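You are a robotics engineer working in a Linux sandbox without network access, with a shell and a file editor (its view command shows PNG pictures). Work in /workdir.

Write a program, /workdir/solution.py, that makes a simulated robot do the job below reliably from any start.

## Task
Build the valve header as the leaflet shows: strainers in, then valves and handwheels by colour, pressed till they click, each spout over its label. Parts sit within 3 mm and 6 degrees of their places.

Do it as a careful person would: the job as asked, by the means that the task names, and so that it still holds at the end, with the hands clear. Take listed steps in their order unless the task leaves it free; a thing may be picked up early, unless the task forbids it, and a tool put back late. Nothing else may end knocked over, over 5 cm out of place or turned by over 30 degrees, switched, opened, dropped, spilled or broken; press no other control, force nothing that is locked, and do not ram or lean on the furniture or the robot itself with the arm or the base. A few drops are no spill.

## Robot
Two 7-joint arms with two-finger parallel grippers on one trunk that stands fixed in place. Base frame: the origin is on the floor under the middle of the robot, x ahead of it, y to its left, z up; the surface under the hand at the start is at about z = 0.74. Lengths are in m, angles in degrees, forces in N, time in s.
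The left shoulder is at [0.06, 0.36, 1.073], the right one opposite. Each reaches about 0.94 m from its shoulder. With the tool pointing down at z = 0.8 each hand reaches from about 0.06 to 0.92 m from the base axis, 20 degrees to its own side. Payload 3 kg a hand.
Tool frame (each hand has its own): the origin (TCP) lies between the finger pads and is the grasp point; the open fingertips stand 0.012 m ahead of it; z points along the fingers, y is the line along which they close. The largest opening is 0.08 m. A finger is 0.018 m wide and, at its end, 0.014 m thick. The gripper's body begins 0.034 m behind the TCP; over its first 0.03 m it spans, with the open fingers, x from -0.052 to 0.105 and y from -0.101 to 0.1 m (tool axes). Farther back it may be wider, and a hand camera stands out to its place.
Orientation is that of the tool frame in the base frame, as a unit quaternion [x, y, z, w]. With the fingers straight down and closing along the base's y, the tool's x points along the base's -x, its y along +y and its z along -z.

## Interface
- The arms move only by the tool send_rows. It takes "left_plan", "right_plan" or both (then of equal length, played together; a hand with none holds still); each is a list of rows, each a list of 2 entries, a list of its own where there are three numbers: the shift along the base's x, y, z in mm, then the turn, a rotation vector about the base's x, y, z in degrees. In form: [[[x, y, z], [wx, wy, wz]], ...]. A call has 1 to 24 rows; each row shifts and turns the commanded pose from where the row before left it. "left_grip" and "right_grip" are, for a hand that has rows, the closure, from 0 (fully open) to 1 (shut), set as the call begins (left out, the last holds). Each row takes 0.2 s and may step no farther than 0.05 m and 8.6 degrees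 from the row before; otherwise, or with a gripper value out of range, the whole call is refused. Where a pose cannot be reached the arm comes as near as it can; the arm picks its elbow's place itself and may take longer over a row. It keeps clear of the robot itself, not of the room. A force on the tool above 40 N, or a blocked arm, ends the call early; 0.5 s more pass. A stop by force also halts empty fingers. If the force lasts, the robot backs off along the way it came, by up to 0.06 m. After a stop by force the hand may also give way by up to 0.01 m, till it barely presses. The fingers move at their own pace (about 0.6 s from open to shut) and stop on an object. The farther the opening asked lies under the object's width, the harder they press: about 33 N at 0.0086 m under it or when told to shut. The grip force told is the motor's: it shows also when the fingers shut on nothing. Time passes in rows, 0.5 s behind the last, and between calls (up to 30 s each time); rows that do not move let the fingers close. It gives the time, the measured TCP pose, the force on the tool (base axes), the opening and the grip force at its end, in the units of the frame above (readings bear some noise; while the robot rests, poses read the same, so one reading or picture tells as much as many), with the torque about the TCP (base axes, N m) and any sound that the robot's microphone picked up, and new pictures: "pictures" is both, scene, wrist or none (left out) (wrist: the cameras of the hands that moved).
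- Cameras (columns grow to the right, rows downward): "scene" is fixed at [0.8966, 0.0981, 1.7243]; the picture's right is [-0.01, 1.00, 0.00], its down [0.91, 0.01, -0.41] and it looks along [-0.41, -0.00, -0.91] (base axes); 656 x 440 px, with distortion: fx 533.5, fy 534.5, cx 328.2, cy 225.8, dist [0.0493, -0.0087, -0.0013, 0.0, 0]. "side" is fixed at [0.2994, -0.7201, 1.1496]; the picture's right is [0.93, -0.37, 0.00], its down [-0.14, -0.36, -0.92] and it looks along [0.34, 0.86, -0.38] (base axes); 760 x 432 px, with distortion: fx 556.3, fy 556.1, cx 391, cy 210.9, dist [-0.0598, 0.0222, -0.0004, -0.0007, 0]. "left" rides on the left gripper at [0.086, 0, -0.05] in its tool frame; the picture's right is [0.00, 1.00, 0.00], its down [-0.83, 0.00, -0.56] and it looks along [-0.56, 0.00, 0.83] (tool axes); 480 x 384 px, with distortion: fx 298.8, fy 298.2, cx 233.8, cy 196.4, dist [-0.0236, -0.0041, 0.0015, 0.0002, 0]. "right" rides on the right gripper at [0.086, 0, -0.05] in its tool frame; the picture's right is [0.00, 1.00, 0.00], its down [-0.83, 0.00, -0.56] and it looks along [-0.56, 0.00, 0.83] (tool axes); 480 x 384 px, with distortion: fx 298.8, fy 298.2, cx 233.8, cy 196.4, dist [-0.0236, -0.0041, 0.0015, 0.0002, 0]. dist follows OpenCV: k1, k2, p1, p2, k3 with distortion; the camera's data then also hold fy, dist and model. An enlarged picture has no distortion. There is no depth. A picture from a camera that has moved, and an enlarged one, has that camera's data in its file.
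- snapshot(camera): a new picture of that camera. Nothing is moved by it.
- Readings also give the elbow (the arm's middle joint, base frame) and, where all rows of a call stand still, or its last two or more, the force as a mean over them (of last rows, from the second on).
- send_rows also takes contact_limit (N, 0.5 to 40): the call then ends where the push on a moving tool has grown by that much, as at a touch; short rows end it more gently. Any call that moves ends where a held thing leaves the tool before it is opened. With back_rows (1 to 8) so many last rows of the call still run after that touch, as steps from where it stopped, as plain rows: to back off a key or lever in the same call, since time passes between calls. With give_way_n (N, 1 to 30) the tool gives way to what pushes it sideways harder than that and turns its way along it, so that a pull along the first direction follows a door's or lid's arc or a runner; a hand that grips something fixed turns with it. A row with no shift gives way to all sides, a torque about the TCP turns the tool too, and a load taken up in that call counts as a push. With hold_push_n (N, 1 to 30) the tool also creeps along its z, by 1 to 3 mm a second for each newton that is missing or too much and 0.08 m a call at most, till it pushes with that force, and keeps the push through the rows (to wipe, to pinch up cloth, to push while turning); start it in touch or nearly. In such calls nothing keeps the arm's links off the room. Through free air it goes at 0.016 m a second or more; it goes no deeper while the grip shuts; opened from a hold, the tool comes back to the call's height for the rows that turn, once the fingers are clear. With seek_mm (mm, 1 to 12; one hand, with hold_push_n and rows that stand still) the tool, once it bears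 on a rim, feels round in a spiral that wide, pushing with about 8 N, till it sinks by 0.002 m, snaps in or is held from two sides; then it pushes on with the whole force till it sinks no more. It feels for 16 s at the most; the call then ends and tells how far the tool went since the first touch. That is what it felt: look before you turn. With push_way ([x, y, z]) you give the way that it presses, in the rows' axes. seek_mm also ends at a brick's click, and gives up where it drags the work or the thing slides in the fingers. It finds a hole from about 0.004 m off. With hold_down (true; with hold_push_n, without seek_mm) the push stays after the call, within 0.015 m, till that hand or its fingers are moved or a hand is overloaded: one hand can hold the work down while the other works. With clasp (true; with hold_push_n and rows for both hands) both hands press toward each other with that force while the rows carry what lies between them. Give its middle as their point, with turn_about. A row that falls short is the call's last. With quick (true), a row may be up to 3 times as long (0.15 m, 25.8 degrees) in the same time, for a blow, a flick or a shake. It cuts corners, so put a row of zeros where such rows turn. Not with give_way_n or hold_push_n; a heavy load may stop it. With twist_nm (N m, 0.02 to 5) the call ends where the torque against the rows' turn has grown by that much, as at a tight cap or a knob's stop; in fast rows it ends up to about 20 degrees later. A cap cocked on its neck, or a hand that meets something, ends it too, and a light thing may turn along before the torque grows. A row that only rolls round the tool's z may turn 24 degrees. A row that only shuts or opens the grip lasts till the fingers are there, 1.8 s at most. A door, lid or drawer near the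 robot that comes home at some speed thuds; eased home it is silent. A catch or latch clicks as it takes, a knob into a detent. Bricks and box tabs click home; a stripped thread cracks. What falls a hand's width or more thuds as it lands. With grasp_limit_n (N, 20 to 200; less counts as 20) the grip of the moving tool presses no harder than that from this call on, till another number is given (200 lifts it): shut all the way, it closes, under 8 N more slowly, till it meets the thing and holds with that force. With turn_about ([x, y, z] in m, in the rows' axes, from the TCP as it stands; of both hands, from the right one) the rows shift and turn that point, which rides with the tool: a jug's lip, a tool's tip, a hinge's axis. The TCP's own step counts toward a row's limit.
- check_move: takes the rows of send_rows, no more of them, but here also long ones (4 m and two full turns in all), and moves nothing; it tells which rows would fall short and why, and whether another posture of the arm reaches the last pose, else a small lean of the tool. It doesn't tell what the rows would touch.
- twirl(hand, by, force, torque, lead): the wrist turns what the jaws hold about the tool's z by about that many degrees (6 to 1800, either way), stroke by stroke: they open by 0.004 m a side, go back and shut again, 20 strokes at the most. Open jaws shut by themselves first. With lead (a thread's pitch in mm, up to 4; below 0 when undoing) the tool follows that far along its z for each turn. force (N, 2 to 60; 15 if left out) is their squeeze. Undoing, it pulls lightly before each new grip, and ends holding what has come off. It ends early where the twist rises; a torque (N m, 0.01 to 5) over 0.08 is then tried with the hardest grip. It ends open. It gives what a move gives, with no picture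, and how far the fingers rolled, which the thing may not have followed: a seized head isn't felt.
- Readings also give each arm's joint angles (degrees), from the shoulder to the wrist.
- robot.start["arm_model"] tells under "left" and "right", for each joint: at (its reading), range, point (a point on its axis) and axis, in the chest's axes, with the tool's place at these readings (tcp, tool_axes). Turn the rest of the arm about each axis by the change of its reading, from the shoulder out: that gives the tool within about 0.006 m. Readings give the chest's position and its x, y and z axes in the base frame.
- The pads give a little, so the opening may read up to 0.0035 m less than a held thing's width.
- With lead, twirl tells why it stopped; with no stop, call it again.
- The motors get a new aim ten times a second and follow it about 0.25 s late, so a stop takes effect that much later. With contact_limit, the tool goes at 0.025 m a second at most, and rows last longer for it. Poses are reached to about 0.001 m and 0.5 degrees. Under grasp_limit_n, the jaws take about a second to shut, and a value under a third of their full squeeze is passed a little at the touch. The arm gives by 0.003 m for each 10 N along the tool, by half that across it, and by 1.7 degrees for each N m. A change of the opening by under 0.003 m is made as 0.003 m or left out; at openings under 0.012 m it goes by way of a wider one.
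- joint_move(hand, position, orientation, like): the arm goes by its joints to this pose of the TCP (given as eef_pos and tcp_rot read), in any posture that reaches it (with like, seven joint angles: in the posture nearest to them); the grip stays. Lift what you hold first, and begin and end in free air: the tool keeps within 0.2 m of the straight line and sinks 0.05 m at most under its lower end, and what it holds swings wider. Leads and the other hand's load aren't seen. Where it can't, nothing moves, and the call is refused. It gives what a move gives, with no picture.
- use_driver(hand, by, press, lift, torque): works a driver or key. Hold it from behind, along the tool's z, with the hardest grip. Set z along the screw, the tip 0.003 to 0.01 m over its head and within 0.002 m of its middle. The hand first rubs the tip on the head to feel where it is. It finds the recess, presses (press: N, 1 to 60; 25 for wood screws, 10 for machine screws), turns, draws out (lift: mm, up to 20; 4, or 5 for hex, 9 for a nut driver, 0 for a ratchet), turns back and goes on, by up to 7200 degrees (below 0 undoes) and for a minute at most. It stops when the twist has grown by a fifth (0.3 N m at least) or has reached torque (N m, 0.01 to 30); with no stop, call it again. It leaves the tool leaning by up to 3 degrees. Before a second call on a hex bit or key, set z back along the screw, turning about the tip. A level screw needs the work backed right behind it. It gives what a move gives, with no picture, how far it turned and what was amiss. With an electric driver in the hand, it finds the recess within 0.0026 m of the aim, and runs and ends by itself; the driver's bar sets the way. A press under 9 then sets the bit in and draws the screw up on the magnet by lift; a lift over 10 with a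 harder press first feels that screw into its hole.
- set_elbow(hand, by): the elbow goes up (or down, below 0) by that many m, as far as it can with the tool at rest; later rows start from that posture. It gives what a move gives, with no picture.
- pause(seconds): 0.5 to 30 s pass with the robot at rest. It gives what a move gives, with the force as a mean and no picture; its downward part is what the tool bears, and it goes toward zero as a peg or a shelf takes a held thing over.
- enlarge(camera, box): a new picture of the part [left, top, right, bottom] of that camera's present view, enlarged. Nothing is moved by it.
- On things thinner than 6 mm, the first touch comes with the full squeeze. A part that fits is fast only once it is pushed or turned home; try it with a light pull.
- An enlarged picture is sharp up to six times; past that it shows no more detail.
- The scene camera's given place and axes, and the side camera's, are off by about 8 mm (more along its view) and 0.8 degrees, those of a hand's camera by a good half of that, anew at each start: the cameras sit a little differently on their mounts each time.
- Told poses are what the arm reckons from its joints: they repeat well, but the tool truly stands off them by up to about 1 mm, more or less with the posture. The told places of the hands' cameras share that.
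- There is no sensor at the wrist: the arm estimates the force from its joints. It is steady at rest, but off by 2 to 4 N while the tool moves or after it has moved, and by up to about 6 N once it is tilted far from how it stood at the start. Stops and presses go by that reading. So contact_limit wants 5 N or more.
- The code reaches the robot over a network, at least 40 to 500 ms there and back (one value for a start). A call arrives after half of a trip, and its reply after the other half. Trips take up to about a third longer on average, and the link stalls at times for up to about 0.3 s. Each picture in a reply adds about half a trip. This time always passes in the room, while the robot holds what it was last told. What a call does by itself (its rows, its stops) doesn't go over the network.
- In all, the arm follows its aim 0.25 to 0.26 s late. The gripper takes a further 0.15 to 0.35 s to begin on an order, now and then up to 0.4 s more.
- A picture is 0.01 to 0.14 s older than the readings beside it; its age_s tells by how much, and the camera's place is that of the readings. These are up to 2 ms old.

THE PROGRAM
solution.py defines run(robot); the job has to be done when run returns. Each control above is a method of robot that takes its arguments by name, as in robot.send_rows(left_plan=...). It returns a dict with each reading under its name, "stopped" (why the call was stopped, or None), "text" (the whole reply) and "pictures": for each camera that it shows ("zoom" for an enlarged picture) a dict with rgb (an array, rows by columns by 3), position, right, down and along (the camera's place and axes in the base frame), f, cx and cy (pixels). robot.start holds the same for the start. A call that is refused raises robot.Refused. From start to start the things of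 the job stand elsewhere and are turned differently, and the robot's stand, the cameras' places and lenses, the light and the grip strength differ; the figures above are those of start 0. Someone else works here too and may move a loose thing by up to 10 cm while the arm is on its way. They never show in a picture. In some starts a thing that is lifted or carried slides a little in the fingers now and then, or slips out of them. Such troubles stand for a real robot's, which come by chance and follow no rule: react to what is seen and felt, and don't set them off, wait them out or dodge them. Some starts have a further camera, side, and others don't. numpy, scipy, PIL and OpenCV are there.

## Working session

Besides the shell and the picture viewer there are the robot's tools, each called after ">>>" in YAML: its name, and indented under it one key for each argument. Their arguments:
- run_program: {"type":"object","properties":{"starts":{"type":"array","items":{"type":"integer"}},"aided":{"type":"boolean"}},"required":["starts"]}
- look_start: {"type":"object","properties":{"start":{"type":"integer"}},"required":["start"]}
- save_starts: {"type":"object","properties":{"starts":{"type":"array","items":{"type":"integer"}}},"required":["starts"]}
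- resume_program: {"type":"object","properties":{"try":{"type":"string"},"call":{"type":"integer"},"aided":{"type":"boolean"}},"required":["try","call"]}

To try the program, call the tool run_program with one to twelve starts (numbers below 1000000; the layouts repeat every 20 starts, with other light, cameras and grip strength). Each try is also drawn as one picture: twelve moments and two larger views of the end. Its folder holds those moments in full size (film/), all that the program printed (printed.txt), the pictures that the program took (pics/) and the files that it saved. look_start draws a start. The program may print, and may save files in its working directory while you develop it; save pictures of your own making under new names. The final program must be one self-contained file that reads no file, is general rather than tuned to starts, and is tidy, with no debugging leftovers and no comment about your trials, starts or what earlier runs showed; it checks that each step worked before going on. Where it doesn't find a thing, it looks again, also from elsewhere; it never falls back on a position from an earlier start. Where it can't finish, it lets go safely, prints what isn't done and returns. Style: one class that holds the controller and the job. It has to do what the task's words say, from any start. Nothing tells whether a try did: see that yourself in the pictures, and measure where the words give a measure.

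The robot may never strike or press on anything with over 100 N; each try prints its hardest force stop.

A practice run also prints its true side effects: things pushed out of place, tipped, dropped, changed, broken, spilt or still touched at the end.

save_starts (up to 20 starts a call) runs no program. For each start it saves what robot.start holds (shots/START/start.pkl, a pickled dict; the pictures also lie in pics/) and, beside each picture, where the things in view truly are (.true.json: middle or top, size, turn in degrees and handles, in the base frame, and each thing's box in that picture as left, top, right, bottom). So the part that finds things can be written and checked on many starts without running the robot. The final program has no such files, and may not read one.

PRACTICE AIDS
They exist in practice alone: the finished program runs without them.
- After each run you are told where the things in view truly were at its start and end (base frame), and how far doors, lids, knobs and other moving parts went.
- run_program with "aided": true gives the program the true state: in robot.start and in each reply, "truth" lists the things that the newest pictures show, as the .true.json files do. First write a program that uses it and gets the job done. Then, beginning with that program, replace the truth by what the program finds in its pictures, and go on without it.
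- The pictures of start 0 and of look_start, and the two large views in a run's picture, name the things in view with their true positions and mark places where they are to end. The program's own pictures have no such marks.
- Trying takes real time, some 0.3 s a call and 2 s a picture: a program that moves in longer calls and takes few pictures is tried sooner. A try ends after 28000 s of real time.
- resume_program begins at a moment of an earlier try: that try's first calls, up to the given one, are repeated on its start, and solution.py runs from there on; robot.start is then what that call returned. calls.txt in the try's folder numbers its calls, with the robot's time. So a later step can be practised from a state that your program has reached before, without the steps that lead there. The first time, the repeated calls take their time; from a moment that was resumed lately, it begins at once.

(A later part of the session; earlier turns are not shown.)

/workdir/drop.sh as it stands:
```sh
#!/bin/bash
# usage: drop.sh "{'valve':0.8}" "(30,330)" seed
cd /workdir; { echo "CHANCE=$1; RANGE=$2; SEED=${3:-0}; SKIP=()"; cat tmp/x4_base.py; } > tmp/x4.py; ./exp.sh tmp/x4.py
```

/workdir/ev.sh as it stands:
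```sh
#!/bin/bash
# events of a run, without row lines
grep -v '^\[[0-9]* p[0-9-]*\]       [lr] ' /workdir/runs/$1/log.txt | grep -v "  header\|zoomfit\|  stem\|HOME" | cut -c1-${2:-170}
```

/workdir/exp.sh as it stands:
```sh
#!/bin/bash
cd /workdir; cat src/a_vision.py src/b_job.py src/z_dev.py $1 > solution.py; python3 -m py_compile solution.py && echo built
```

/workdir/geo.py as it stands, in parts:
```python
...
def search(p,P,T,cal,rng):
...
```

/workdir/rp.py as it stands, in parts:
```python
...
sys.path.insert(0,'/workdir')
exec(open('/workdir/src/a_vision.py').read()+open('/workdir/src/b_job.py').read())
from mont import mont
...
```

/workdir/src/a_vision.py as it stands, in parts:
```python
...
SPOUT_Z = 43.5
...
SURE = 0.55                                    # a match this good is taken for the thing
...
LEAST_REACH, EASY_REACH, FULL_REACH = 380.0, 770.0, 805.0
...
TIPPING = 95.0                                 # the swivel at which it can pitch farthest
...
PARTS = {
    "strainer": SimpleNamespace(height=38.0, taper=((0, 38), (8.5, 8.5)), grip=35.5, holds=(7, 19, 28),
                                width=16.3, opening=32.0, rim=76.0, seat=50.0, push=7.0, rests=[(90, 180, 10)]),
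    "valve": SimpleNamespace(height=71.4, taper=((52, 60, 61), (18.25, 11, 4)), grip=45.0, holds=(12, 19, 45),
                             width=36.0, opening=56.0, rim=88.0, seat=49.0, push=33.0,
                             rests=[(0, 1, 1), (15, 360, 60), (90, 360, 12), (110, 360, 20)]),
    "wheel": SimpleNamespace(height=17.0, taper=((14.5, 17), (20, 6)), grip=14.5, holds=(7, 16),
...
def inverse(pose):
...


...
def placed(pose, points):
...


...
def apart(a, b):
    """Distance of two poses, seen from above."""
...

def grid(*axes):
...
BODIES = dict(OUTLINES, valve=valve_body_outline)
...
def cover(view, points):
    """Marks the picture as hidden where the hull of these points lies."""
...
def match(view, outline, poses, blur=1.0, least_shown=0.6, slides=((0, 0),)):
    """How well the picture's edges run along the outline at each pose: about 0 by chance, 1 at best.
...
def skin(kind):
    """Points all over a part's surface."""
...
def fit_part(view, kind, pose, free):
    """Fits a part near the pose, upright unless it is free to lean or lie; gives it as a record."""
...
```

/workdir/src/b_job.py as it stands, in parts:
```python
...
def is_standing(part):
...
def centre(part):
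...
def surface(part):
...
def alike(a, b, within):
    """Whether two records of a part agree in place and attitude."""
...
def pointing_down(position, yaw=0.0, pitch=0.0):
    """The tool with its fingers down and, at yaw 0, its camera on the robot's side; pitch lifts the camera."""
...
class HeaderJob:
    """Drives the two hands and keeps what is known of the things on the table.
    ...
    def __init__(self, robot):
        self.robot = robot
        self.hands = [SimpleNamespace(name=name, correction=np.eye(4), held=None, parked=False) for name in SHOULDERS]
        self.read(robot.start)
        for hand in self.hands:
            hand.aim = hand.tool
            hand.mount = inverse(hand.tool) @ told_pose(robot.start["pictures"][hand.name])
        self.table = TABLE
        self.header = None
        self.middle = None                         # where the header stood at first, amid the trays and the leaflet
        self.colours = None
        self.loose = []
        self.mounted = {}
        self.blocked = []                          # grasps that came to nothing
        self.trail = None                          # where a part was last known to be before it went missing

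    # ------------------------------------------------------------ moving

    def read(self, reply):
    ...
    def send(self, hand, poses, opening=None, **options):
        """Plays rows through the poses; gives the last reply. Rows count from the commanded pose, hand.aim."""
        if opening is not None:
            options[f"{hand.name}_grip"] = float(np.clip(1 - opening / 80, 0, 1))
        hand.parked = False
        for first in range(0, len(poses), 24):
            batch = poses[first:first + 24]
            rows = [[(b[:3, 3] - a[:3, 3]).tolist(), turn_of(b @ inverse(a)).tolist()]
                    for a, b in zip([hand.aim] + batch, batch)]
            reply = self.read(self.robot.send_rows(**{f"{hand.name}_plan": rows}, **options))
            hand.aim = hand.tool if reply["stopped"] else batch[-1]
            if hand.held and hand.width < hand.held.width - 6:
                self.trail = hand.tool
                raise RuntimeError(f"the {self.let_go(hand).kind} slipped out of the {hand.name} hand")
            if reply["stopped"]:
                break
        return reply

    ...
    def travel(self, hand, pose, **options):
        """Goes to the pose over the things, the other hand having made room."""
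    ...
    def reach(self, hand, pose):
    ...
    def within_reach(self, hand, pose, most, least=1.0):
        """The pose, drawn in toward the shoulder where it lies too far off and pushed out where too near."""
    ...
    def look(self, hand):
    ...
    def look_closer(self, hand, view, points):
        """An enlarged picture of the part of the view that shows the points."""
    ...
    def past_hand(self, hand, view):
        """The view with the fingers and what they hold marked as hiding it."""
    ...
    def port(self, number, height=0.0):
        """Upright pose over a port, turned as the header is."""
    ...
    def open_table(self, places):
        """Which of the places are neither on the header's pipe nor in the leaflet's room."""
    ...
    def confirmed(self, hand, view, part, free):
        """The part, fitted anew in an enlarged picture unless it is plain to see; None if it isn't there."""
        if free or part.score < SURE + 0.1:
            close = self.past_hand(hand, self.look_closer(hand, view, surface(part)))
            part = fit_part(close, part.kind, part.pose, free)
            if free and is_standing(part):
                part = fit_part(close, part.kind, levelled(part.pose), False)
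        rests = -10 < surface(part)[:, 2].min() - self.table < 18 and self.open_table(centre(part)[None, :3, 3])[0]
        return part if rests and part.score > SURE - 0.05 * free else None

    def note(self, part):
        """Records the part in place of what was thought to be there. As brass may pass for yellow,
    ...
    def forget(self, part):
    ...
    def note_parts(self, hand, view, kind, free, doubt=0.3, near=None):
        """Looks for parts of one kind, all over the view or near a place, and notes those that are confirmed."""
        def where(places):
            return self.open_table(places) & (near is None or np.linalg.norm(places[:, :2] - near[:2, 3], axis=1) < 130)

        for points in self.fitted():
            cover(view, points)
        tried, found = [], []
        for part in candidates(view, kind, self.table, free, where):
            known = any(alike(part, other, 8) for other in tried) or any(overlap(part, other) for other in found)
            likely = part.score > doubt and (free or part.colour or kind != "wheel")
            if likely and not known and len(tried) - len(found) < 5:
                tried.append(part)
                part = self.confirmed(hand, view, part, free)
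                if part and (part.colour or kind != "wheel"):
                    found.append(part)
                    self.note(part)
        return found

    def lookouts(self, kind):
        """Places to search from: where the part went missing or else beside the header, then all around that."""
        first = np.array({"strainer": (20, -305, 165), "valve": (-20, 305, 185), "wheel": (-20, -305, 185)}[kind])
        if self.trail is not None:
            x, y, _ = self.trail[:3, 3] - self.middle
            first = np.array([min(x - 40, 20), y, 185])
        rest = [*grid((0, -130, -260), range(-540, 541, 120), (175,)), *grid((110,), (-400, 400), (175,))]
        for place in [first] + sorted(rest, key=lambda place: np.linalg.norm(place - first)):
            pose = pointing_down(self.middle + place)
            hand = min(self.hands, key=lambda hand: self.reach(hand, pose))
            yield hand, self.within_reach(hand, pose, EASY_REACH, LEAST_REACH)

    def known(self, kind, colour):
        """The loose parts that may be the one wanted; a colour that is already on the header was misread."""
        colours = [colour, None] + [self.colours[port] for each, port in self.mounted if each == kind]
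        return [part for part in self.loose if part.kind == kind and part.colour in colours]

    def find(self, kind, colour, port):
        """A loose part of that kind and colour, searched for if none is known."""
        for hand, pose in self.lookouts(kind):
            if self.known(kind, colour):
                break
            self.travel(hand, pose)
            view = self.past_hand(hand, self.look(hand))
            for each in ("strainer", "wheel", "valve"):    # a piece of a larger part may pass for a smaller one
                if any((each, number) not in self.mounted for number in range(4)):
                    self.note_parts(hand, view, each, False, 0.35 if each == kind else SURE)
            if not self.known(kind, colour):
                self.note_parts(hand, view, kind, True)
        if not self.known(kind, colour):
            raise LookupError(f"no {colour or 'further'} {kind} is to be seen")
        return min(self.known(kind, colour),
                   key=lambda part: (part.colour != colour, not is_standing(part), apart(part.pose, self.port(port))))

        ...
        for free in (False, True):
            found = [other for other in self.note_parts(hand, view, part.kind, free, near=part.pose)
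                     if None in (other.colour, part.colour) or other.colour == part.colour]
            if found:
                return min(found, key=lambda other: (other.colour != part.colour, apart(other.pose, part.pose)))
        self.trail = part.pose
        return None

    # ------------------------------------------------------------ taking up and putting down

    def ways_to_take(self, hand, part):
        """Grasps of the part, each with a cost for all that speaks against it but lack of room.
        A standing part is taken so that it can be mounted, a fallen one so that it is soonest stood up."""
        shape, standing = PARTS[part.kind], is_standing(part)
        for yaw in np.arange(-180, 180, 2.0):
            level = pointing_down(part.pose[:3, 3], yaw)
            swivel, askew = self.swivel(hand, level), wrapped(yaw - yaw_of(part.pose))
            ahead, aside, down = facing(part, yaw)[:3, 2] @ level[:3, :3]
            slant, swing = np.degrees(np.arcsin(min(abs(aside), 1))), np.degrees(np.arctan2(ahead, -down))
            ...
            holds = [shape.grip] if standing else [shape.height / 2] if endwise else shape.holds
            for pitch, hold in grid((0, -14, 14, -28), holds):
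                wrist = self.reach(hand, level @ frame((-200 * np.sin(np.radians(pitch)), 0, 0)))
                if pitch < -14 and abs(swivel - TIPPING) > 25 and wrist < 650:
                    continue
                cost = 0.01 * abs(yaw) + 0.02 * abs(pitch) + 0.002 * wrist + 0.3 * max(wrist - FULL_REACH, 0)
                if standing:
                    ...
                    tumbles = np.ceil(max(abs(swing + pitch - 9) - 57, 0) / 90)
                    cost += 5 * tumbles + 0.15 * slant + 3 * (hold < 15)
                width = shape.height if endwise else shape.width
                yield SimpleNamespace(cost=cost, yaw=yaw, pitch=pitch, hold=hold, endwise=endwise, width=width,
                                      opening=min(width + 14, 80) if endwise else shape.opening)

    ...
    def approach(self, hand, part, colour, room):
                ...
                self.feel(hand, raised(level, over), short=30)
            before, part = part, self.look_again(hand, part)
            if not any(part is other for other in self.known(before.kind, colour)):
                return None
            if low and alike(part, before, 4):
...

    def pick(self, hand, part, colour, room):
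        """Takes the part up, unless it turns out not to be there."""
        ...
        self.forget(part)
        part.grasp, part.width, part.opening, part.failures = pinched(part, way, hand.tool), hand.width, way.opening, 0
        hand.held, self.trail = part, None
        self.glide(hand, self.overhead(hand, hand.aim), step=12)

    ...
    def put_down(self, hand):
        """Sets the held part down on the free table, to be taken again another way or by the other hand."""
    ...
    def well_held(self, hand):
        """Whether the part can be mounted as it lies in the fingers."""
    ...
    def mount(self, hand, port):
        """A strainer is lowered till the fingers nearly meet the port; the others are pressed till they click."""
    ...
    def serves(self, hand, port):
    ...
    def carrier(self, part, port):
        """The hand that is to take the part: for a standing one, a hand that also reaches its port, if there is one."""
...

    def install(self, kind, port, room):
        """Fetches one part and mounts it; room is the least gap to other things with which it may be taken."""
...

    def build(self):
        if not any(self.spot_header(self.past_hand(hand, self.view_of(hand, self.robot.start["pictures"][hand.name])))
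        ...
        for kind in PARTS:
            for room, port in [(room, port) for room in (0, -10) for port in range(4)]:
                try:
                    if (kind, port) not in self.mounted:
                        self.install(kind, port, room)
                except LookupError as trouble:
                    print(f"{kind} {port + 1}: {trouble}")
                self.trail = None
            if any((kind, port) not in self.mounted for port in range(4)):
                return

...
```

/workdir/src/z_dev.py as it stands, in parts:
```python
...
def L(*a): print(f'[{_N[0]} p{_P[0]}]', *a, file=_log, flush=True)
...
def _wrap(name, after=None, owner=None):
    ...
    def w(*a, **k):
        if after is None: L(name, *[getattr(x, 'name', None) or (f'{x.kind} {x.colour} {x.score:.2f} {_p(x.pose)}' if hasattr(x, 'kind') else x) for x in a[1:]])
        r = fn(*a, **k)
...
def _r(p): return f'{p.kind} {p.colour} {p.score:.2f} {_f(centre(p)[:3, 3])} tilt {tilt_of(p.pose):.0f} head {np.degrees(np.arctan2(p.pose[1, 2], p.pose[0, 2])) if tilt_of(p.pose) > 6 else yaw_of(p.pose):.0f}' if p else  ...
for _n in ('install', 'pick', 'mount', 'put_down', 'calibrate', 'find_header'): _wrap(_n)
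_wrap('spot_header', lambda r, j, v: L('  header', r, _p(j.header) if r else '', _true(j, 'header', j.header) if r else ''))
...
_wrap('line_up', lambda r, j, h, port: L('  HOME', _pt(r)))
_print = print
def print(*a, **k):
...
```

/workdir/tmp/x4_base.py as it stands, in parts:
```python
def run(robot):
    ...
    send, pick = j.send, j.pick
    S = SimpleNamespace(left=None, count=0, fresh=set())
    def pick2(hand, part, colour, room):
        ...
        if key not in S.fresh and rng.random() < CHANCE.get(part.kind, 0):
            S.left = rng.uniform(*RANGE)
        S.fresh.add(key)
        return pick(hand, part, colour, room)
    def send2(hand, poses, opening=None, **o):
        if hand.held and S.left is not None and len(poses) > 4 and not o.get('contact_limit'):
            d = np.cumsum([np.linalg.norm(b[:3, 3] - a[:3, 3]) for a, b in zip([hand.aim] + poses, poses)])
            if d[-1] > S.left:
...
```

View /workdir/tmp/a.jpg

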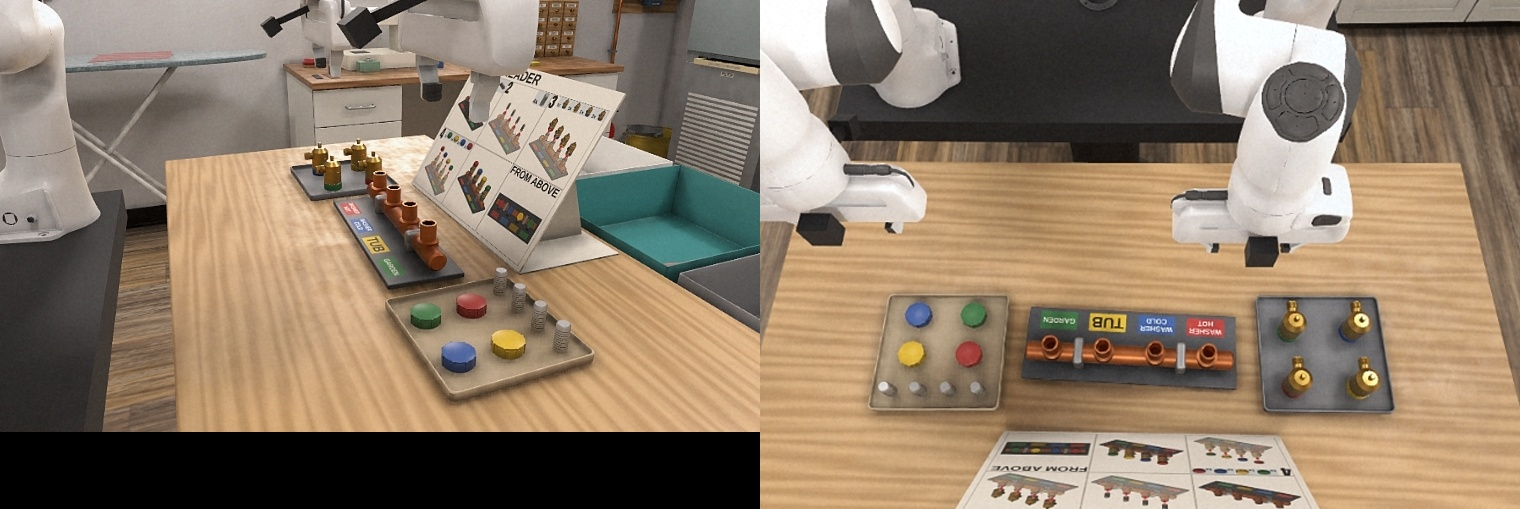

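```bash
cd /workdir && python3 - <<'E'
s=open('src/a_vision.py').read()
a='rests=[(0, 1, 1), (15, 360, 60), (90, 360, 12), (110, 360, 20)]),'
assert a in s
s=s.replace(a,'rests=[(0, 1, 1), (15, 360, 60), (38, 360, 30), (65, 360, 20), (90, 360, 12), (110, 360, 20)]),')
open('src/a_vision.py','w').write(s)
s=open('src/b_job.py').read()
def rep(a,b):
    global s
    assert s.count(a)==1,a
    s=s.replace(a,b)
rep('''        self.trail = None                          # where a part was last known to be before it went missing
''','''        self.trail = None                          # where a part was last known to be before it went missing
        self.searched = []                         # the places from which it has been looked for since
''')
rep('''                self.trail = hand.tool
                raise RuntimeError(f"the {self.let_go''','''                self.trail, self.searched = hand.tool, []
                raise RuntimeError(f"the {self.let_go''')
rep('''        rests = -10 < surface(part)[:, 2].min() - self.table < 18 and self.open_table(centre(part)[None, :3, 3])[0]
        return part if rests and part.score > SURE - 0.05 * free else None
''','''        rests = -10 < surface(part)[:, 2].min() - self.table < 18 and self.open_table(centre(part)[None, :3, 3])[0]
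        perched = not free and part.kind != "strainer" and any(apart(part.pose, self.port(k)) < 5 for k in range(4))
        return part if (rests or perched) and part.score > SURE - 0.05 * free else None
''')
rep('''                    found.append(part)
                    self.note(part)
        return found
''','''                    found.append(part)
                    self.note(part)
        for part in found:
            cover(view, surface(part))
        return found

    def note_landed(self, hand, view, kind, port):
        """Sees whether a part has landed on its port: a strainer is then home, the others have to be taken again."""
        shape = PARTS[kind]
        poses = np.array([self.port(port, height) for height in np.arange(shape.seat, shape.rim + 2, 1.5)])
        close = self.past_hand(hand, self.look_closer(hand, view, np.vstack(placed(poses[[0, -1]], skin(kind)))))
        part = fit_part(close, kind, poses[match(close, BODIES[kind], poses, 1.5).argmax()], False)
        if kind == "strainer":
            if part.score > 0.4 and np.linalg.norm(part.pose[:3, 3] - poses[0, :3, 3]) < 2.5:
                self.mounted[kind, port] = inverse(self.header) @ part.pose
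        elif part.score > SURE:
            self.note(part)
''')
rep('''            pose = pointing_down(self.middle + place)
            hand = min(self.hands, key=lambda hand: self.reach(hand, pose))
            yield hand, self.within_reach(hand, pose, EASY_REACH, LEAST_REACH)
''','''            if all(np.linalg.norm(place - other) > 30 for other in self.searched):
                self.searched.append(place)
                pose = pointing_down(self.middle + place)
                hand = min(self.hands, key=lambda hand: self.reach(hand, pose))
                yield hand, self.within_reach(hand, pose, EASY_REACH, LEAST_REACH)
''')
i=s.index('    def find(self'); k=s.index('    # ------------------------------------------------------------ taking up')
s=s[:i]+'''    def search(self, kind, colour, port):
        """Looks from the next place for a loose part of that kind and colour, and notes all that it sees."""
        hand, pose = next(self.lookouts(kind), (None, None))
        if hand is None:
            raise LookupError(f"no {colour or 'further'} {kind} is to be seen")
        self.travel(hand, pose)
        view = self.past_hand(hand, self.look(hand))
        if self.trail is not None and apart(self.trail, self.port(port)) < 60 and apart(pose, self.port(port)) < 150:
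            self.note_landed(hand, view, kind, port)
        for each in ("valve", "wheel", "strainer"):            # a piece of a larger part may pass for a smaller one
            if any((each, number) not in self.mounted for number in range(4)):
                self.note_parts(hand, view, each, False, 0.35 if each == kind else SURE)
        if self.trail is not None or not self.known(kind, colour):
            self.note_parts(hand, view, kind, True)

    def look_again(self, hand, part, colour):
        """The part as it is now, which may not be where it was; None if it is nowhere near or of another colour."""
        view, free = self.past_hand(hand, self.look(hand)), not is_standing(part)
        seen = self.confirmed(hand, view, fit_part(view, part.kind, part.pose, free), free)
        if seen and alike(seen, part, 10):
            self.note(seen)
            return seen if self.may_be(seen, colour) else None
        self.forget(part)
        for free in (False, True):
            found = [other for other in self.note_parts(hand, view, part.kind, free, near=part.pose)
                     if self.may_be(other, colour)]
            if found:
                return min(found, key=lambda other: (other.colour != colour, apart(other.pose, part.pose)))
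        self.trail = part.pose
        return None

'''+s[k:]
rep('''    def known(self, kind, colour):
        """The loose parts that may be the one wanted; a colour that is already on the header was misread."""
        colours = [colour, None] + [self.colours[port] for each, port in self.mounted if each == kind]
        return [part for part in self.loose if part.kind == kind and part.colour in colours]
''','''    def may_be(self, part, colour):
        """Whether the part may have that colour; one that is already on the header was misread."""
        return part.colour in [colour, None] + [self.colours[port] for kind, port in self.mounted if kind == part.kind]

    def known(self, kind, colour):
        return [part for part in self.loose if part.kind == kind and self.may_be(part, colour)]
''')
rep('''            before, part = part, self.look_again(hand, part)
            if not any(part is other for other in self.known(before.kind, colour)):
''','''            before, part = part, self.look_again(hand, part, colour)
            if part is None:
''')
rep('''            for pitch, hold in grid((0, -14, 14, -28), holds):
''','''            spout = abs(part.pose[:3, 0] @ level[:3, 1]) * (part.kind == "valve" and not standing and not endwise)
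            for pitch, hold in grid((0, -14, 14, -28, 28), holds):
''')
rep('''                if pitch < -14 and abs(swivel - TIPPING) > 25 and wrist < 650:
                    continue
''','''                sticks_out = spout * (abs(hold - SPOUT_Z) < 15)    # the closing fingers roll such a spout upright
                if pitch < -14 and abs(swivel - TIPPING) > 25 and wrist < 650 or sticks_out > 0.85:
                    continue
''')
rep('''                    cost += 5 * tumbles + 0.15 * slant + 3 * (hold < 15)
''','''                    cost += 5 * tumbles + 0.15 * slant + 3 * (hold < 15) + 2 * sticks_out
''')
rep('''opening=min(width + 14, 80) if endwise else shape.opening)''','''opening=min(width + 14, 80) if endwise else shape.opening + 22 * sticks_out)''')
i=s.index('    def install(self'); k=s.index('    def build(self')
s=s[:i]+'''    def advance(self, kind, port, room):
        """Takes the next step toward having a part of that kind on the port."""
        colour = None if kind == "strainer" else self.colours[port]
        hand = next((hand for hand in self.hands if hand.held), None)
        if hand:
            fit = hand.held.colour in (colour, None) and self.well_held(hand) and self.serves(hand, port)
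            hand.held.tries += 1
            if fit and hand.held.tries <= 2:
                self.mount(hand, port)
            else:
                self.put_down(hand)
        elif self.known(kind, colour) and (self.trail is None or self.searched):
            part = min(self.known(kind, colour), key=lambda part: (
                part.colour != colour, not is_standing(part), apart(part.pose, self.port(port))))
            self.pick(self.carrier(part, port), part, colour, room)
        else:
            self.search(kind, colour, port)

    def install(self, kind, port, room):
        """Fetches one part and mounts it; room is the least gap to other things with which it may be taken."""
        self.trail, self.searched = None, []
        for _ in range(70):
            if (kind, port) in self.mounted:
                return
            try:
                self.advance(kind, port, room)
            except RuntimeError as trouble:
                print(f"{kind} {port + 1}: {trouble}")
            except LookupError as trouble:
                print(f"{kind} {port + 1} has to wait: {trouble}")
                return

'''+s[k:]
rep('''            for room, port in [(room, port) for room in (0, -10) for port in range(4)]:
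                try:
                    if (kind, port) not in self.mounted:
                        self.install(kind, port, room)
                except LookupError as trouble:
                    print(f"{kind} {port + 1}: {trouble}")
                self.trail = None
''','''            for room, port in grid((0, -20), range(4)).tolist():
                self.install(kind, port, room)
''')
rep('part.opening, part.failures = ','part.opening, part.tries = ')
rep('''        hand.held, self.trail = part, None
''','''        hand.held = part
''')
open('src/b_job.py','w').write(s)
E
grep -n "trail" src/b_job.py
```

```text
142:        self.trail = None                          # where a part was last known to be before it went missing
168:                self.trail, self.searched = hand.tool, []
426:        if self.trail is not None:
427:            x, y, _ = self.trail[:3, 3] - self.middle
451:        if self.trail is not None and apart(self.trail, self.port(port)) < 60 and apart(pose, self.port(port)) < 150:
456:        if self.trail is not None or not self.known(kind, colour):
472:        self.trail = part.pose
731:            self.trail = self.port(port)
756:        elif self.known(kind, colour) and (self.trail is None or self.searched):
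765:        self.trail, self.searched = None, []
```

```bash
cd /workdir && python3 - <<'E'
s=open('src/b_job.py').read()
i=s.index('    def lookouts(self'); k=s.index('    def may_be(')
s=s[:i]+'''    def next_lookout(self, kind):
        """A place not yet searched from: where the part went missing or else beside the header, then all around that."""
        first = np.array({"strainer": (20, -305, 165), "valve": (-20, 305, 185), "wheel": (-20, -305, 185)}[kind])
        if self.trail is not None:
            x, y, _ = self.trail[:3, 3] - self.middle
            first = np.array([min(x - 40, 20), y, 185])
        places = [first, *grid((0, -130, -260), range(-540, 541, 120), (175,)), *grid((110,), (-400, 400), (175,))]
        places = [place for place in places if all(np.linalg.norm(place - other) > 30 for other in self.searched)]
        if not places:
            raise LookupError(f"the {kind} is nowhere to be seen")
        self.searched.append(min(places, key=lambda place: np.linalg.norm(place - first)))
        return pointing_down(self.middle + self.searched[-1])

'''+s[k:]
a='''        hand, pose = next(self.lookouts(kind), (None, None))
        if hand is None:
            raise LookupError(f"no {colour or 'further'} {kind} is to be seen")
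        self.travel(hand, pose)
'''
b='''        pose = self.next_lookout(kind)
        hand = min(self.hands, key=lambda hand: self.reach(hand, pose))
        self.travel(hand, self.within_reach(hand, pose, EASY_REACH, LEAST_REACH))
'''
assert a in s
s=s.replace(a,b)
open('src/b_job.py','w').write(s)
s=open('tmp/x4_base.py').read()
s=s.replace('''            S.left = rng.uniform(*RANGE)
''','''            S.left = rng.uniform(*RANGE)
            S.port = int(rng.integers(1, 8)) if rng.random() < PORT else None
''').replace("S = SimpleNamespace(left=None,","S = SimpleNamespace(left=None, port=None,")
s=s.replace('''        if hand.held and S.left is not None and len(poses) > 4 and not o.get('contact_limit'):
''','''        over = hand.held and S.left is not None and S.port is not None and any(apart(hand.tool, j.port(k)) < 8 for k in range(4))
        if over: S.port -= 1
        if hand.held and S.left is not None and (S.port == 0 or S.port is None and len(poses) > 4 and not o.get('contact_limit')):
            if S.port == 0: S.left = -1
''')
open('tmp/x4_base.py','w').write(s)
s=open('drop.sh').read().replace('SKIP=()','SKIP=(); PORT=${4:-0}');open('drop.sh','w').write(s)
s=open('src/z_dev.py').read().replace("'put_down', 'calibrate'","'put_down', 'search', 'note_landed', 'calibrate'").replace("if hasattr(x, 'kind') else x)","if hasattr(x, 'kind') else '' if hasattr(x, 'free') else x)")
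s=s.replace("for _n in ('install', ","for _n in (").replace("_print = print","_install = HeaderJob.install\ndef _inst(j, kind, port, room):\n    if (kind, port) not in j.mounted: L('install', kind, port, room)\n    _install(j, kind, port, room)\nHeaderJob.install = _inst\n_print = print")
open('src/z_dev.py','w').write(s)
E
./drop.sh "{'strainer':0.6,'wheel':0.7}" "(30,330)" 0 0.25
```

```text
built
```

>>> run_program:
  starts: [1,2,8,9]
  aided: true

```text
start 1: the program ran to its end; ended at 954 s after 651 calls; force stops 0; side effects: none; picture: runs/023_start1/film.png
truly, at the start (base frame, m): copper header middle [0.617, 0.092, 0.778], turned -93.0 degrees; mesh strainer middle [0.681, -0.156, 0.764], turned -90.0 degrees; mesh strainer middle [0.681, -0.202, 0.764], turned -90.0 degrees; mesh strainer middle [0.681, -0.248, 0.764], turned -90.0 degrees; mesh strainer middle [0.681, -0.294, 0.764], turned -90.0 degrees; red push-fit valve middle [0.662, 0.335, 0.781], turned -90.0 degrees; red handwheel middle [0.623, -0.18, 0.753], turned -90.0 degrees; blue push-fit valve middle [0.572, 0.435, 0.781], turned -90.0 degrees; blue handwheel middle [0.557, -0.27, 0.753], turned -90.0 degrees; yellow push-fit valve middle [0.662, 0.435, 0.781], turned -90.0 degrees; yellow handwheel middle [0.623, -0.27, 0.753], turned -90.0 degrees; green push-fit valve middle [0.572, 0.335, 0.781], turned -90.0 degrees; green handwheel middle [0.557, -0.18, 0.753], turned -90.0 degrees; handwheel tray middle [0.615, -0.225, 0.747], turned -90.0 degrees; valve tray middle [0.615, 0.385, 0.747], turned -90.0 degrees; header leaflet middle [0.83, 0.048, 0.873], turned -92.0 degrees
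truly, at the end (base frame, m): copper header middle [0.617, 0.092, 0.778], turned -93.0 degrees; mesh strainer middle [0.63, -0.029, 0.809], turned -97.0 degrees; mesh strainer middle [0.645, 0.211, 0.809], turned -179.0 degrees; mesh strainer middle [0.635, 0.05, 0.809], turned -93.0 degrees; mesh strainer middle [0.639, 0.13, 0.809], turned -91.0 degrees; red push-fit valve middle [0.636, 0.211, 0.825], turned -94.0 degrees; red handwheel middle [0.644, 0.211, 0.858], turned -93.0 degrees; blue push-fit valve middle [0.631, 0.131, 0.825], turned -93.0 degrees; blue handwheel middle [0.639, 0.131, 0.858], turned -93.0 degrees; yellow push-fit valve middle [0.627, 0.051, 0.825], turned -93.0 degrees; yellow handwheel middle [0.635, 0.051, 0.858], turned -93.0 degrees; green push-fit valve middle [0.622, -0.029, 0.825], turned -93.0 degrees; green handwheel middle [0.63, -0.029, 0.858], turned -93.0 degrees; valve tray middle [0.615, 0.385, 0.747], turned -90.0 degrees; handwheel tray middle [0.615, -0.225, 0.747], turned -90.0 degrees
strainer 1: the strainer slipped out of the right hand
strainer 2: the strainer slipped out of the right hand
strainer 4 has to wait: there is no room to take the strainer
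wheel 1: the wheel slipped out of the right hand
wheel 3: the wheel slipped out of the right hand
The header is built.
calls 651 time 954 cpu 38

start 2: the program ran to its end; ended at 1294 s after 800 calls; force stops 0; side effects: none; picture: runs/023_start2/film.png
truly, at the start (base frame, m): copper header middle [0.617, 0.133, 0.778], turned -85.0 degrees; mesh strainer middle [0.681, -0.106, 0.764], turned -90.0 degrees; mesh strainer middle [0.681, -0.152, 0.764], turned -90.0 degrees; mesh strainer middle [0.681, -0.198, 0.764], turned -90.0 degrees; mesh strainer middle [0.681, -0.244, 0.764], turned -90.0 degrees; red push-fit valve middle [0.662, 0.385, 0.781], turned -90.0 degrees; red handwheel middle [0.623, -0.13, 0.753], turned -90.0 degrees; blue push-fit valve middle [0.572, 0.485, 0.781], turned -90.0 degrees; blue handwheel middle [0.557, -0.22, 0.753], turned -90.0 degrees; yellow push-fit valve middle [0.662, 0.485, 0.781], turned -90.0 degrees; yellow handwheel middle [0.623, -0.22, 0.753], turned -90.0 degrees; green push-fit valve middle [0.572, 0.385, 0.781], turned -90.0 degrees; green handwheel middle [0.557, -0.13, 0.753], turned -90.0 degrees; valve tray middle [0.615, 0.435, 0.747], turned -90.0 degrees; handwheel tray middle [0.615, -0.175, 0.747], turned -90.0 degrees; header leaflet middle [0.836, 0.12, 0.873], turned -92.0 degrees
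truly, at the end (base frame, m): copper header middle [0.617, 0.133, 0.778], turned -85.0 degrees; mesh strainer middle [0.648, 0.014, 0.809], turned -86.0 degrees; mesh strainer middle [0.641, 0.095, 0.809], turned -86.0 degrees; mesh strainer middle [0.634, 0.174, 0.809], turned -78.0 degrees; mesh strainer middle [0.628, 0.254, 0.809], turned -84.0 degrees; red push-fit valve middle [0.662, 0.385, 0.781], turned -90.0 degrees; red handwheel middle [0.623, -0.13, 0.753], turned -90.0 degrees; blue push-fit valve middle [0.572, 0.485, 0.781], turned -90.0 degrees; blue handwheel middle [0.557, -0.22, 0.753], turned -90.0 degrees; yellow push-fit valve middle [0.662, 0.485, 0.781], turned -90.0 degrees; yellow handwheel middle [0.623, -0.22, 0.753], turned -90.0 degrees; green push-fit valve middle [0.572, 0.385, 0.781], turned -90.0 degrees; green handwheel middle [0.557, -0.13, 0.753], turned -90.0 degrees; valve tray middle [0.615, 0.435, 0.747], turned -90.0 degrees; handwheel tray middle [0.615, -0.175, 0.747], turned -90.0 degrees
strainer 1: the strainer slipped out of the right hand
strainer 1: something is in the right hand's way
strainer 1: something is in the right hand's way
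strainer 1: something is in the right hand's way
strainer 1: something is in the right hand's way
strainer 1: something is in the left hand's way
strainer 1: something is in the left hand's way
strainer 1: something is in the left hand's way
strainer 1: something is in the left hand's way
strainer 1: something is in the left hand's way
strainer 1: something is in the left hand's way
strainer 1: something is in the left hand's way
strainer 1: something is in the left hand's way
strainer 1: something is in the left hand's way
strainer 1: something is in the left hand's way
strainer 1: something is in the left hand's way
strainer 1: something is in the left hand's way
strainer 1: something is in the left hand's way
strainer 1: something is in the left hand's way
strainer 1: something is in the left hand's way
strainer 1: something is in the left hand's way
strainer 1: something is in the left hand's way
strainer 1: something is in the left hand's way
strainer 1: something is in the left hand's way
strainer 1: something is in the left hand's way
strainer 1: something is in the left hand's way
strainer 1: something is in the left hand's way
strainer 1: something is in the left hand's way
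strainer 1: something is in the left hand's way
strainer 1: something is in the left hand's way
strainer 1: something is in the left hand's way
strainer 1: something is in the left hand's way
strainer 1: something is in the left hand's way
strainer 1: something is in the left hand's way
strainer 1 has to wait: the strainer is nowhere to be seen
Not done: strainer 1, valve 1, valve 2, valve 3, valve 4, wheel 1, wheel 2, wheel 3, wheel 4
calls 800 time 1294 cpu 97

start 8: the program ran to its end; ended at 1549 s after 996 calls; force stops 0; side effects: none; picture: runs/023_start8/film.png
truly, at the start (base frame, m): copper header middle [0.659, 0.025, 0.778], turned -95.0 degrees; mesh strainer middle [0.721, -0.198, 0.764], turned -84.0 degrees; mesh strainer middle [0.725, -0.244, 0.764], turned -84.0 degrees; mesh strainer middle [0.73, -0.29, 0.764], turned -84.0 degrees; mesh strainer middle [0.735, -0.335, 0.764], turned -84.0 degrees; red push-fit valve middle [0.712, 0.285, 0.781], turned -90.0 degrees; red handwheel middle [0.665, -0.228, 0.753], turned -84.0 degrees; blue push-fit valve middle [0.622, 0.385, 0.781], turned -90.0 degrees; blue handwheel middle [0.609, -0.324, 0.753], turned -84.0 degrees; yellow push-fit valve middle [0.712, 0.385, 0.781], turned -90.0 degrees; yellow handwheel middle [0.675, -0.317, 0.753], turned -84.0 degrees; green push-fit valve middle [0.622, 0.285, 0.781], turned -90.0 degrees; green handwheel middle [0.6, -0.234, 0.753], turned -84.0 degrees; handwheel tray middle [0.662, -0.273, 0.747], turned -84.0 degrees; valve tray middle [0.665, 0.335, 0.747], turned -90.0 degrees; header leaflet middle [0.894, 0.019, 0.873], turned -90.0 degrees
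truly, at the end (base frame, m): copper header middle [0.659, 0.025, 0.778], turned -95.0 degrees; mesh strainer middle [0.67, -0.096, 0.809], turned -89.0 degrees; mesh strainer middle [0.676, -0.017, 0.809], turned -88.0 degrees; mesh strainer middle [0.69, 0.143, 0.809], turned -177.0 degrees; mesh strainer middle [0.683, 0.063, 0.809], turned -89.0 degrees; red push-fit valve middle [0.682, 0.144, 0.825], turned -95.0 degrees; red handwheel middle [0.69, 0.143, 0.858], turned -95.0 degrees; blue push-fit valve middle [0.675, 0.064, 0.825], turned -95.0 degrees; blue handwheel middle [0.683, 0.063, 0.858], turned -93.0 degrees; yellow push-fit valve middle [0.668, -0.016, 0.825], turned -95.0 degrees; yellow handwheel middle [0.676, -0.016, 0.858], turned -98.0 degrees; green push-fit valve middle [0.661, -0.095, 0.825], turned -95.0 degrees; green handwheel middle [0.669, -0.096, 0.858], turned -95.0 degrees; valve tray middle [0.665, 0.334, 0.747], turned -90.0 degrees; handwheel tray middle [0.662, -0.273, 0.747], turned -84.0 degrees
strainer 1: the strainer slipped out of the right hand
strainer 3: the strainer slipped out of the right hand
strainer 4 has to wait: the strainer is nowhere to be seen
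strainer 4: something is in the right hand's way
strainer 4: something is in the right hand's way
strainer 4: something is in the right hand's way
strainer 4: something is in the right hand's way
wheel 4: the wheel slipped out of the right hand
The header is built.
calls 996 time 1549 cpu 156

start 9: the program ran to its end; ended at 1217 s after 690 calls; force stops 0; side effects: none; picture: runs/023_start9/film.png
truly, at the start (base frame, m): copper header middle [0.621, -0.01, 0.778], turned -85.0 degrees; mesh strainer middle [0.681, -0.256, 0.764], turned -90.0 degrees; mesh strainer middle [0.681, -0.302, 0.764], turned -90.0 degrees; mesh strainer middle [0.681, -0.348, 0.764], turned -90.0 degrees; mesh strainer middle [0.681, -0.394, 0.764], turned -90.0 degrees; red push-fit valve middle [0.662, 0.235, 0.781], turned -90.0 degrees; red handwheel middle [0.623, -0.28, 0.753], turned -90.0 degrees; blue push-fit valve middle [0.572, 0.335, 0.781], turned -90.0 degrees; blue handwheel middle [0.557, -0.37, 0.753], turned -90.0 degrees; yellow push-fit valve middle [0.662, 0.335, 0.781], turned -90.0 degrees; yellow handwheel middle [0.623, -0.37, 0.753], turned -90.0 degrees; green push-fit valve middle [0.572, 0.235, 0.781], turned -90.0 degrees; green handwheel middle [0.557, -0.28, 0.753], turned -90.0 degrees; handwheel tray middle [0.615, -0.325, 0.747], turned -90.0 degrees; valve tray middle [0.615, 0.285, 0.747], turned -90.0 degrees; header leaflet middle [0.824, -0.052, 0.873], turned -90.0 degrees
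truly, at the end (base frame, m): copper header middle [0.621, -0.01, 0.778], turned -85.0 degrees; mesh strainer middle [0.652, -0.127, 0.809], turned -85.0 degrees; mesh strainer middle [0.645, -0.259, 0.754], turned -116.0 degrees; mesh strainer middle [0.645, -0.047, 0.809], turned -85.0 degrees; mesh strainer middle [0.638, 0.032, 0.809], turned 135.0 degrees; red push-fit valve middle [0.662, 0.235, 0.781], turned -90.0 degrees; red handwheel middle [0.624, -0.279, 0.753], turned -90.0 degrees; blue push-fit valve middle [0.572, 0.335, 0.781], turned -90.0 degrees; blue handwheel middle [0.558, -0.369, 0.753], turned -90.0 degrees; yellow push-fit valve middle [0.662, 0.335, 0.781], turned -90.0 degrees; yellow handwheel middle [0.624, -0.369, 0.753], turned -90.0 degrees; green push-fit valve middle [0.572, 0.235, 0.781], turned -90.0 degrees; green handwheel middle [0.557, -0.279, 0.753], turned -90.0 degrees; handwheel tray middle [0.616, -0.324, 0.747], turned -90.0 degrees; valve tray middle [0.615, 0.285, 0.747], turned -90.0 degrees
strainer 2: the strainer slipped out of the right hand
strainer 3: the strainer slipped out of the right hand
strainer 3: something is in the right hand's way
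strainer 3: something is in the right hand's way
strainer 3: something is in the right hand's way
strainer 3: something is in the right hand's way
strainer 3: something is in the right hand's way
strainer 3: something is in the right hand's way
strainer 3 has to wait: there is no room to take the strainer
strainer 4 has to wait: there is no room to take the strainer
strainer 3: something is in the left hand's way
strainer 3: something is in the right hand's way
strainer 3: something is in the right hand's way
strainer 3: something is in the right hand's way
strainer 3: something is in the right hand's way
strainer 3: something is in the right hand's way
strainer 3: something is in the left hand's way
strainer 3: something is in the right hand's way
strainer 3: something is in the right hand's way
strainer 3: something is in the right hand's way
strainer 3: the strainer slipped out of the right hand
strainer 4 has to wait: the strainer is nowhere to be seen
Not done: strainer 4, valve 1, valve 2, valve 3, valve 4, wheel 1, wheel 2, wheel 3, wheel 4
calls 690 time 1217 cpu 153
```

```bash
cd /workdir; for s in 1 2 8 9; do echo == $s; ./ev.sh 023_start$s | grep -E "DROP|LIES|install (strainer|wheel)|MOUNTED strainer|landed" | grep -v "LIES mesh.* tilt [0-3] "; done; ./ev.sh 023_start2 150 | sed -n '/DROP/,$p' | head -40
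```

```text
== 1
[15 p5] install strainer 0 0
[36 p15] DROP strainer None 654.3 -92.9 878.3 r 0.2 0.2 11.3
[85 p39]   MOUNTED strainer 0 0.55 0.1 -0.3 50.2 r -1.4 -0.5 -0.0 ERR -0.2 -0.5 0.1 yaw -7 tilt 0 mesh s
[85 p39] install strainer 1 0
[98 p42] DROP strainer None 643.1 0.5 885.5 r 0.1 0.2 -2.5
[100 p43]    LIES mesh strainer 699 -7 749 tilt 90 yaw 112.0
[106 p44] note_landed left  strainer 1
[141 p57]   MOUNTED strainer 1 0.54 0.0 0.2 50.3 r 1.3 -0.3 -0.0 ERR -0.4 1.0 0.5 yaw -3 tilt 0 mesh s
[141 p57] install strainer 2 0
[173 p66]   MOUNTED strainer 2 0.55 -0.3 0.2 50.2 r 1.2 -0.5 -0.0 ERR -0.3 0.5 0.1 yaw -1 tilt 0 mesh s
[173 p66] install strainer 3 0
[198 p88] install strainer 3 -20
[277 p116]   MOUNTED strainer 3 0.47 -0.1 0.0 50.9 r -0.5 -0.4 -0.0 ERR -0.9 -0.2 0.6 yaw -89 tilt 180 mesh s
[465 p153] install wheel 0 0
[480 p158] DROP wheel green 556.7 -180.4 894.8 r 0.0 0.0 -0.2
[482 p159]    LIES mesh strainer 645 211 809 tilt 180 yaw -179.0
[482 p159]    LIES green handwheel 559 -180 753 tilt 0 yaw -90.0
[523 p173] install wheel 1 0
[556 p181] install wheel 2 0
[568 p183] DROP wheel blue 564.4 -235.0 909.0 r -0.1 0.1 -0.5
[570 p184]    LIES mesh strainer 645 211 809 tilt 180 yaw -179.0
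[570 p184]    LIES blue handwheel 558 -257 753 tilt 0 yaw -90.0
[613 p198] install wheel 3 0
[635 p204] DROP wheel red 644.2 210.9 867.7 r -0.3 0.2 -2.6
[637 p205]    LIES mesh strainer 645 211 809 tilt 180 yaw -179.0
[637 p205]    LIES red handwheel 644 211 859 tilt 0 yaw -93.0
== 2
[15 p5] install strainer 0 0
[46 p19] DROP strainer None 646.9 15.5 840.2 r -0.1 -0.7 5.0
[54 p21] note_landed left  strainer 0
[530 p180] install strainer 1 0
[550 p186]   MOUNTED strainer 1 0.48 -0.2 -0.2 50.0 r -1.3 -0.4 0.0 ERR -0.5 -0.8 0.1 yaw 4 tilt 0 mesh s
[550 p186] install strainer 2 0
[580 p195]   MOUNTED strainer 2 0.50 0.1 -0.0 50.2 r 0.2 -0.1 0.0 ERR 0.0 0.2 0.3 yaw 12 tilt 0 mesh s
[580 p195] install strainer 3 0
[630 p209]   MOUNTED strainer 3 0.49 -0.2 -0.2 50.5 r 0.2 0.1 -0.0 ERR -1.4 -0.3 0.4 yaw 6 tilt 0 mesh s
[630 p209] install strainer 0 -20
== 8
[14 p5] install strainer 0 0
[43 p24] DROP strainer None 720.2 -198.4 830.0 r 0.0 0.0 -0.3
[87 p43]   MOUNTED strainer 0 0.56 -0.1 -0.0 50.6 r 0.3 -0.1 0.0 ERR -0.9 -0.3 0.5 yaw 1 tilt 0 mesh s
[87 p43] install strainer 1 0
[117 p52]   MOUNTED strainer 1 0.57 -0.3 0.1 50.6 r 0.8 -0.1 0.0 ERR -0.0 0.4 0.4 yaw 2 tilt 0 mesh s
[117 p52] install strainer 2 0
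[130 p55] DROP strainer None 701.0 -71.8 885.9 r 0.0 0.0 -2.9
[132 p56]    LIES mesh strainer 772 -138 749 tilt 90 yaw -18.0
[172 p71]   MOUNTED strainer 2 0.56 -0.1 0.2 50.6 r 0.7 -0.1 0.0 ERR -0.1 0.2 0.3 yaw 1 tilt 0 mesh s
[172 p71] install strainer 3 0
[402 p251] install strainer 3 -20
[606 p354]   MOUNTED strainer 3 0.56 0.0 0.3 50.7 r 1.1 -0.3 0.0 ERR -0.5 -0.3 0.5 yaw -87 tilt 180 mesh s
[789 p386] install wheel 0 0
[823 p394] install wheel 1 0
[840 p400] DROP wheel yellow 676.9 -16.7 876.6 r -0.2 0.3 -10.4
[842 p401]    LIES mesh strainer 690 143 809 tilt 180 yaw -177.0
[842 p401]    LIES yellow handwheel 676 -16 859 tilt 0 yaw -99.0
[857 p403] install wheel 2 0
[878 p409] DROP wheel blue 684.4 63.3 863.2 r 0.1 0.6 -10.0
[880 p410]    LIES mesh strainer 690 143 809 tilt 180 yaw -177.0
[880 p410]    LIES blue handwheel 683 64 859 tilt 0 yaw -94.0
[920 p414] install wheel 3 0
[931 p416] DROP wheel red 665.5 -227.5 905.0 r -0.1 0.2 -0.2
[933 p417]    LIES mesh strainer 690 143 809 tilt 180 yaw -177.0
[933 p417]    LIES red handwheel 665 -229 753 tilt 0 yaw -84.0
== 9
[14 p5] install strainer 0 0
[51 p20]   MOUNTED strainer 0 0.51 0.1 0.1 49.9 r -1.1 -0.6 -0.0 ERR -0.2 -0.8 -0.4 yaw 5 tilt 0 mesh s
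[51 p20] install strainer 1 0
[64 p23] DROP strainer None 658.4 -147.4 885.0 r -0.1 0.0 2.7
[66 p24]    LIES mesh strainer 651 -248 754 tilt 90 yaw 58.0
[108 p42]   MOUNTED strainer 1 0.50 0.1 0.1 50.1 r -1.2 -0.6 -0.0 ERR 0.0 -1.0 -0.1 yaw 5 tilt 0 mesh s
[108 p42] install strainer 2 0
[121 p45] DROP strainer None 660.8 -194.6 883.9 r -0.2 0.0 2.1
[123 p46]    LIES mesh strainer 651 -248 754 tilt 90 yaw 58.0
[123 p46]    LIES mesh strainer 667 -215 757 tilt 54 yaw -110.0
[218 p100] install strainer 3 0
[218 p100] install strainer 2 -20
[482 p217]   MOUNTED strainer 2 0.52 0.0 -0.1 50.2 r 0.1 -0.4 0.0 ERR -0.3 -0.1 -0.2 yaw 225 tilt 0 mesh s
[482 p217] install strainer 3 -20
[46 p19] DROP strainer None 646.9 15.5 840.2 r -0.1 -0.7 5.0
[48 p20]    LIES mesh strainer 648 15 809 tilt 0 yaw -87.0
[48 p20]    LIES mesh strainer 681 -152 764 tilt 0 yaw -90.0
[48 p20]    LIES mesh strainer 681 -198 764 tilt 0 yaw -90.0
[48 p20]    LIES mesh strainer 681 -244 764 tilt 0 yaw -90.0
[50 p20] PRINT strainer 1: the strainer slipped out of the right hand
[50 p20] search strainer None 0
[54 p21] note_landed left  strainer 0
[55 p22]   confirm 0 wheel red 0.86 622.7 -130.6 753.5 tilt 0 head -0 -> same ERR -0.3 -0.6 0.0 yaw 0 tilt 0 red ha
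[55 p22]   confirm 0 wheel green 0.81 557.3 -132.2 750.4 tilt 0 head -0 -> same ERR 0.3 -2.2 -3.1 yaw 0 tilt 0 green 
[56 p23]   confirm 0 strainer None 0.47 684.3 15.0 769.5 tilt 0 head 0 -> None 
[57 p24]   confirm 0 strainer None 0.44 578.4 65.5 758.4 tilt 0 head 0 -> None 
[58 p25]   confirm 0 strainer None 0.38 674.0 -145.4 770.8 tilt 0 head 0 -> strainer None 0.62 675.4 -147.1 768.2 tilt 0 head 0 ERR -5.6 4.9 4.2 yaw 0
[59 p26]   confirm 1 strainer None 0.33 570.0 176.0 748.4 tilt 90 head -85 -> None 
[59 p26] pick right strainer None 0.62 675.4 -147.1 749.2 r -0.0 0.0 0.0 None 0
[59 p26]   WAY right cost 1.3 room 7.6 yaw 0.0 pitch 0.0 hold 35.5 end False
[63 p28]   confirm 0 strainer None 0.11 674.8 -147.0 768.5 tilt 0 head 0 -> None 
[63 p28]   confirm 0 strainer None 0.67 680.0 -243.3 763.7 tilt 0 head 0 -> same ERR -1.0 0.7 -0.3 yaw 0 tilt 0 mesh s
[64 p29]   confirm 0 strainer None 0.64 679.7 -151.4 764.2 tilt 0 head 0 -> strainer None 0.92 679.8 -151.4 764.1 tilt 0 head -0 ERR -1.2 0.6 0.1 yaw 
[65 p30]   confirm 0 strainer None 0.62 680.5 -197.7 763.0 tilt 0 head -0 -> strainer None 0.90 679.7 -197.3 764.0 tilt 0 head -0 ERR -1.3 0.7 -0.0 ya
[66 p31]   confirm 0 strainer None 0.45 689.4 -253.0 763.3 tilt 0 head -0 -> None 
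[67 p32]   confirm 0 strainer None 0.33 610.9 -141.1 769.5 tilt 0 head 0 -> None 
[68 p33]   confirm 0 strainer None 0.32 609.7 -214.6 763.5 tilt 0 head 0 -> None 
[68 p33]   AGAIN strainer None 0.92 679.8 -151.4 764.1 tilt 0 head -0
[68 p33]   WAY right cost 1.3 room 7.5 yaw 0.0 pitch 0.0 hold 35.5 end False
[71 p34]   confirm 0 strainer None 0.77 680.5 -151.5 763.5 tilt 0 head -0 -> same ERR -0.5 0.5 -0.5 yaw 0 tilt 0 mesh s
[71 p34]   AGAIN strainer None 0.77 680.5 -151.5 763.5 tilt 0 head -0
[75 p34] mount right 0
[78 p36]   HELD strainer 0.79 was -0.4 0.0 -36.2 r 0.0 -0.0 -0.3 now -0.8 0.1 -36.0 r 0.1 0.1 -0.3
[80 p36] PRINT strainer 1: something is in the right hand's way
[80 p36] mount right 0
[83 p38]   HELD strainer 0.84 was -0.8 0.1 -36.0 r 0.1 0.1 -0.3 now -0.6 0.0 -36.2 r 0.1 0.5 -0.3
[85 p38] PRINT strainer 1: something is in the right hand's way
[85 p38] put_down right
[85 p38]   DOWN 421.2 67.6 776.2 yaw 1 pitch -0 part tilt 0
[88 p40]   HELD strainer 0.83 was -0.6 0.0 -36.2 r 0.1 0.5 -0.3 now -0.9 -0.0 -36.2 r -0.0 1.0 -0.3
[88 p40]   DOWN 421.2 67.6 776.3 yaw 1 pitch -0 part tilt 1
[93 p40] pick right strainer None 0.90 679.7 -197.3 745.0 r -0.0 0.0 -0.0 None 0
[93 p40]   WAY right cost 1.3 room 7.6 yaw 0.0 pitch 0.0 hold 35.5 end False
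[96 p42]   confirm 0 strainer None 0.61 680.0 -197.3 763.9 tilt 0 head -0 -> strainer None 0.93 679.9 -197.4 763.9 tilt 0 head -0 ERR -1.1 0.6 -0.1 ya
```

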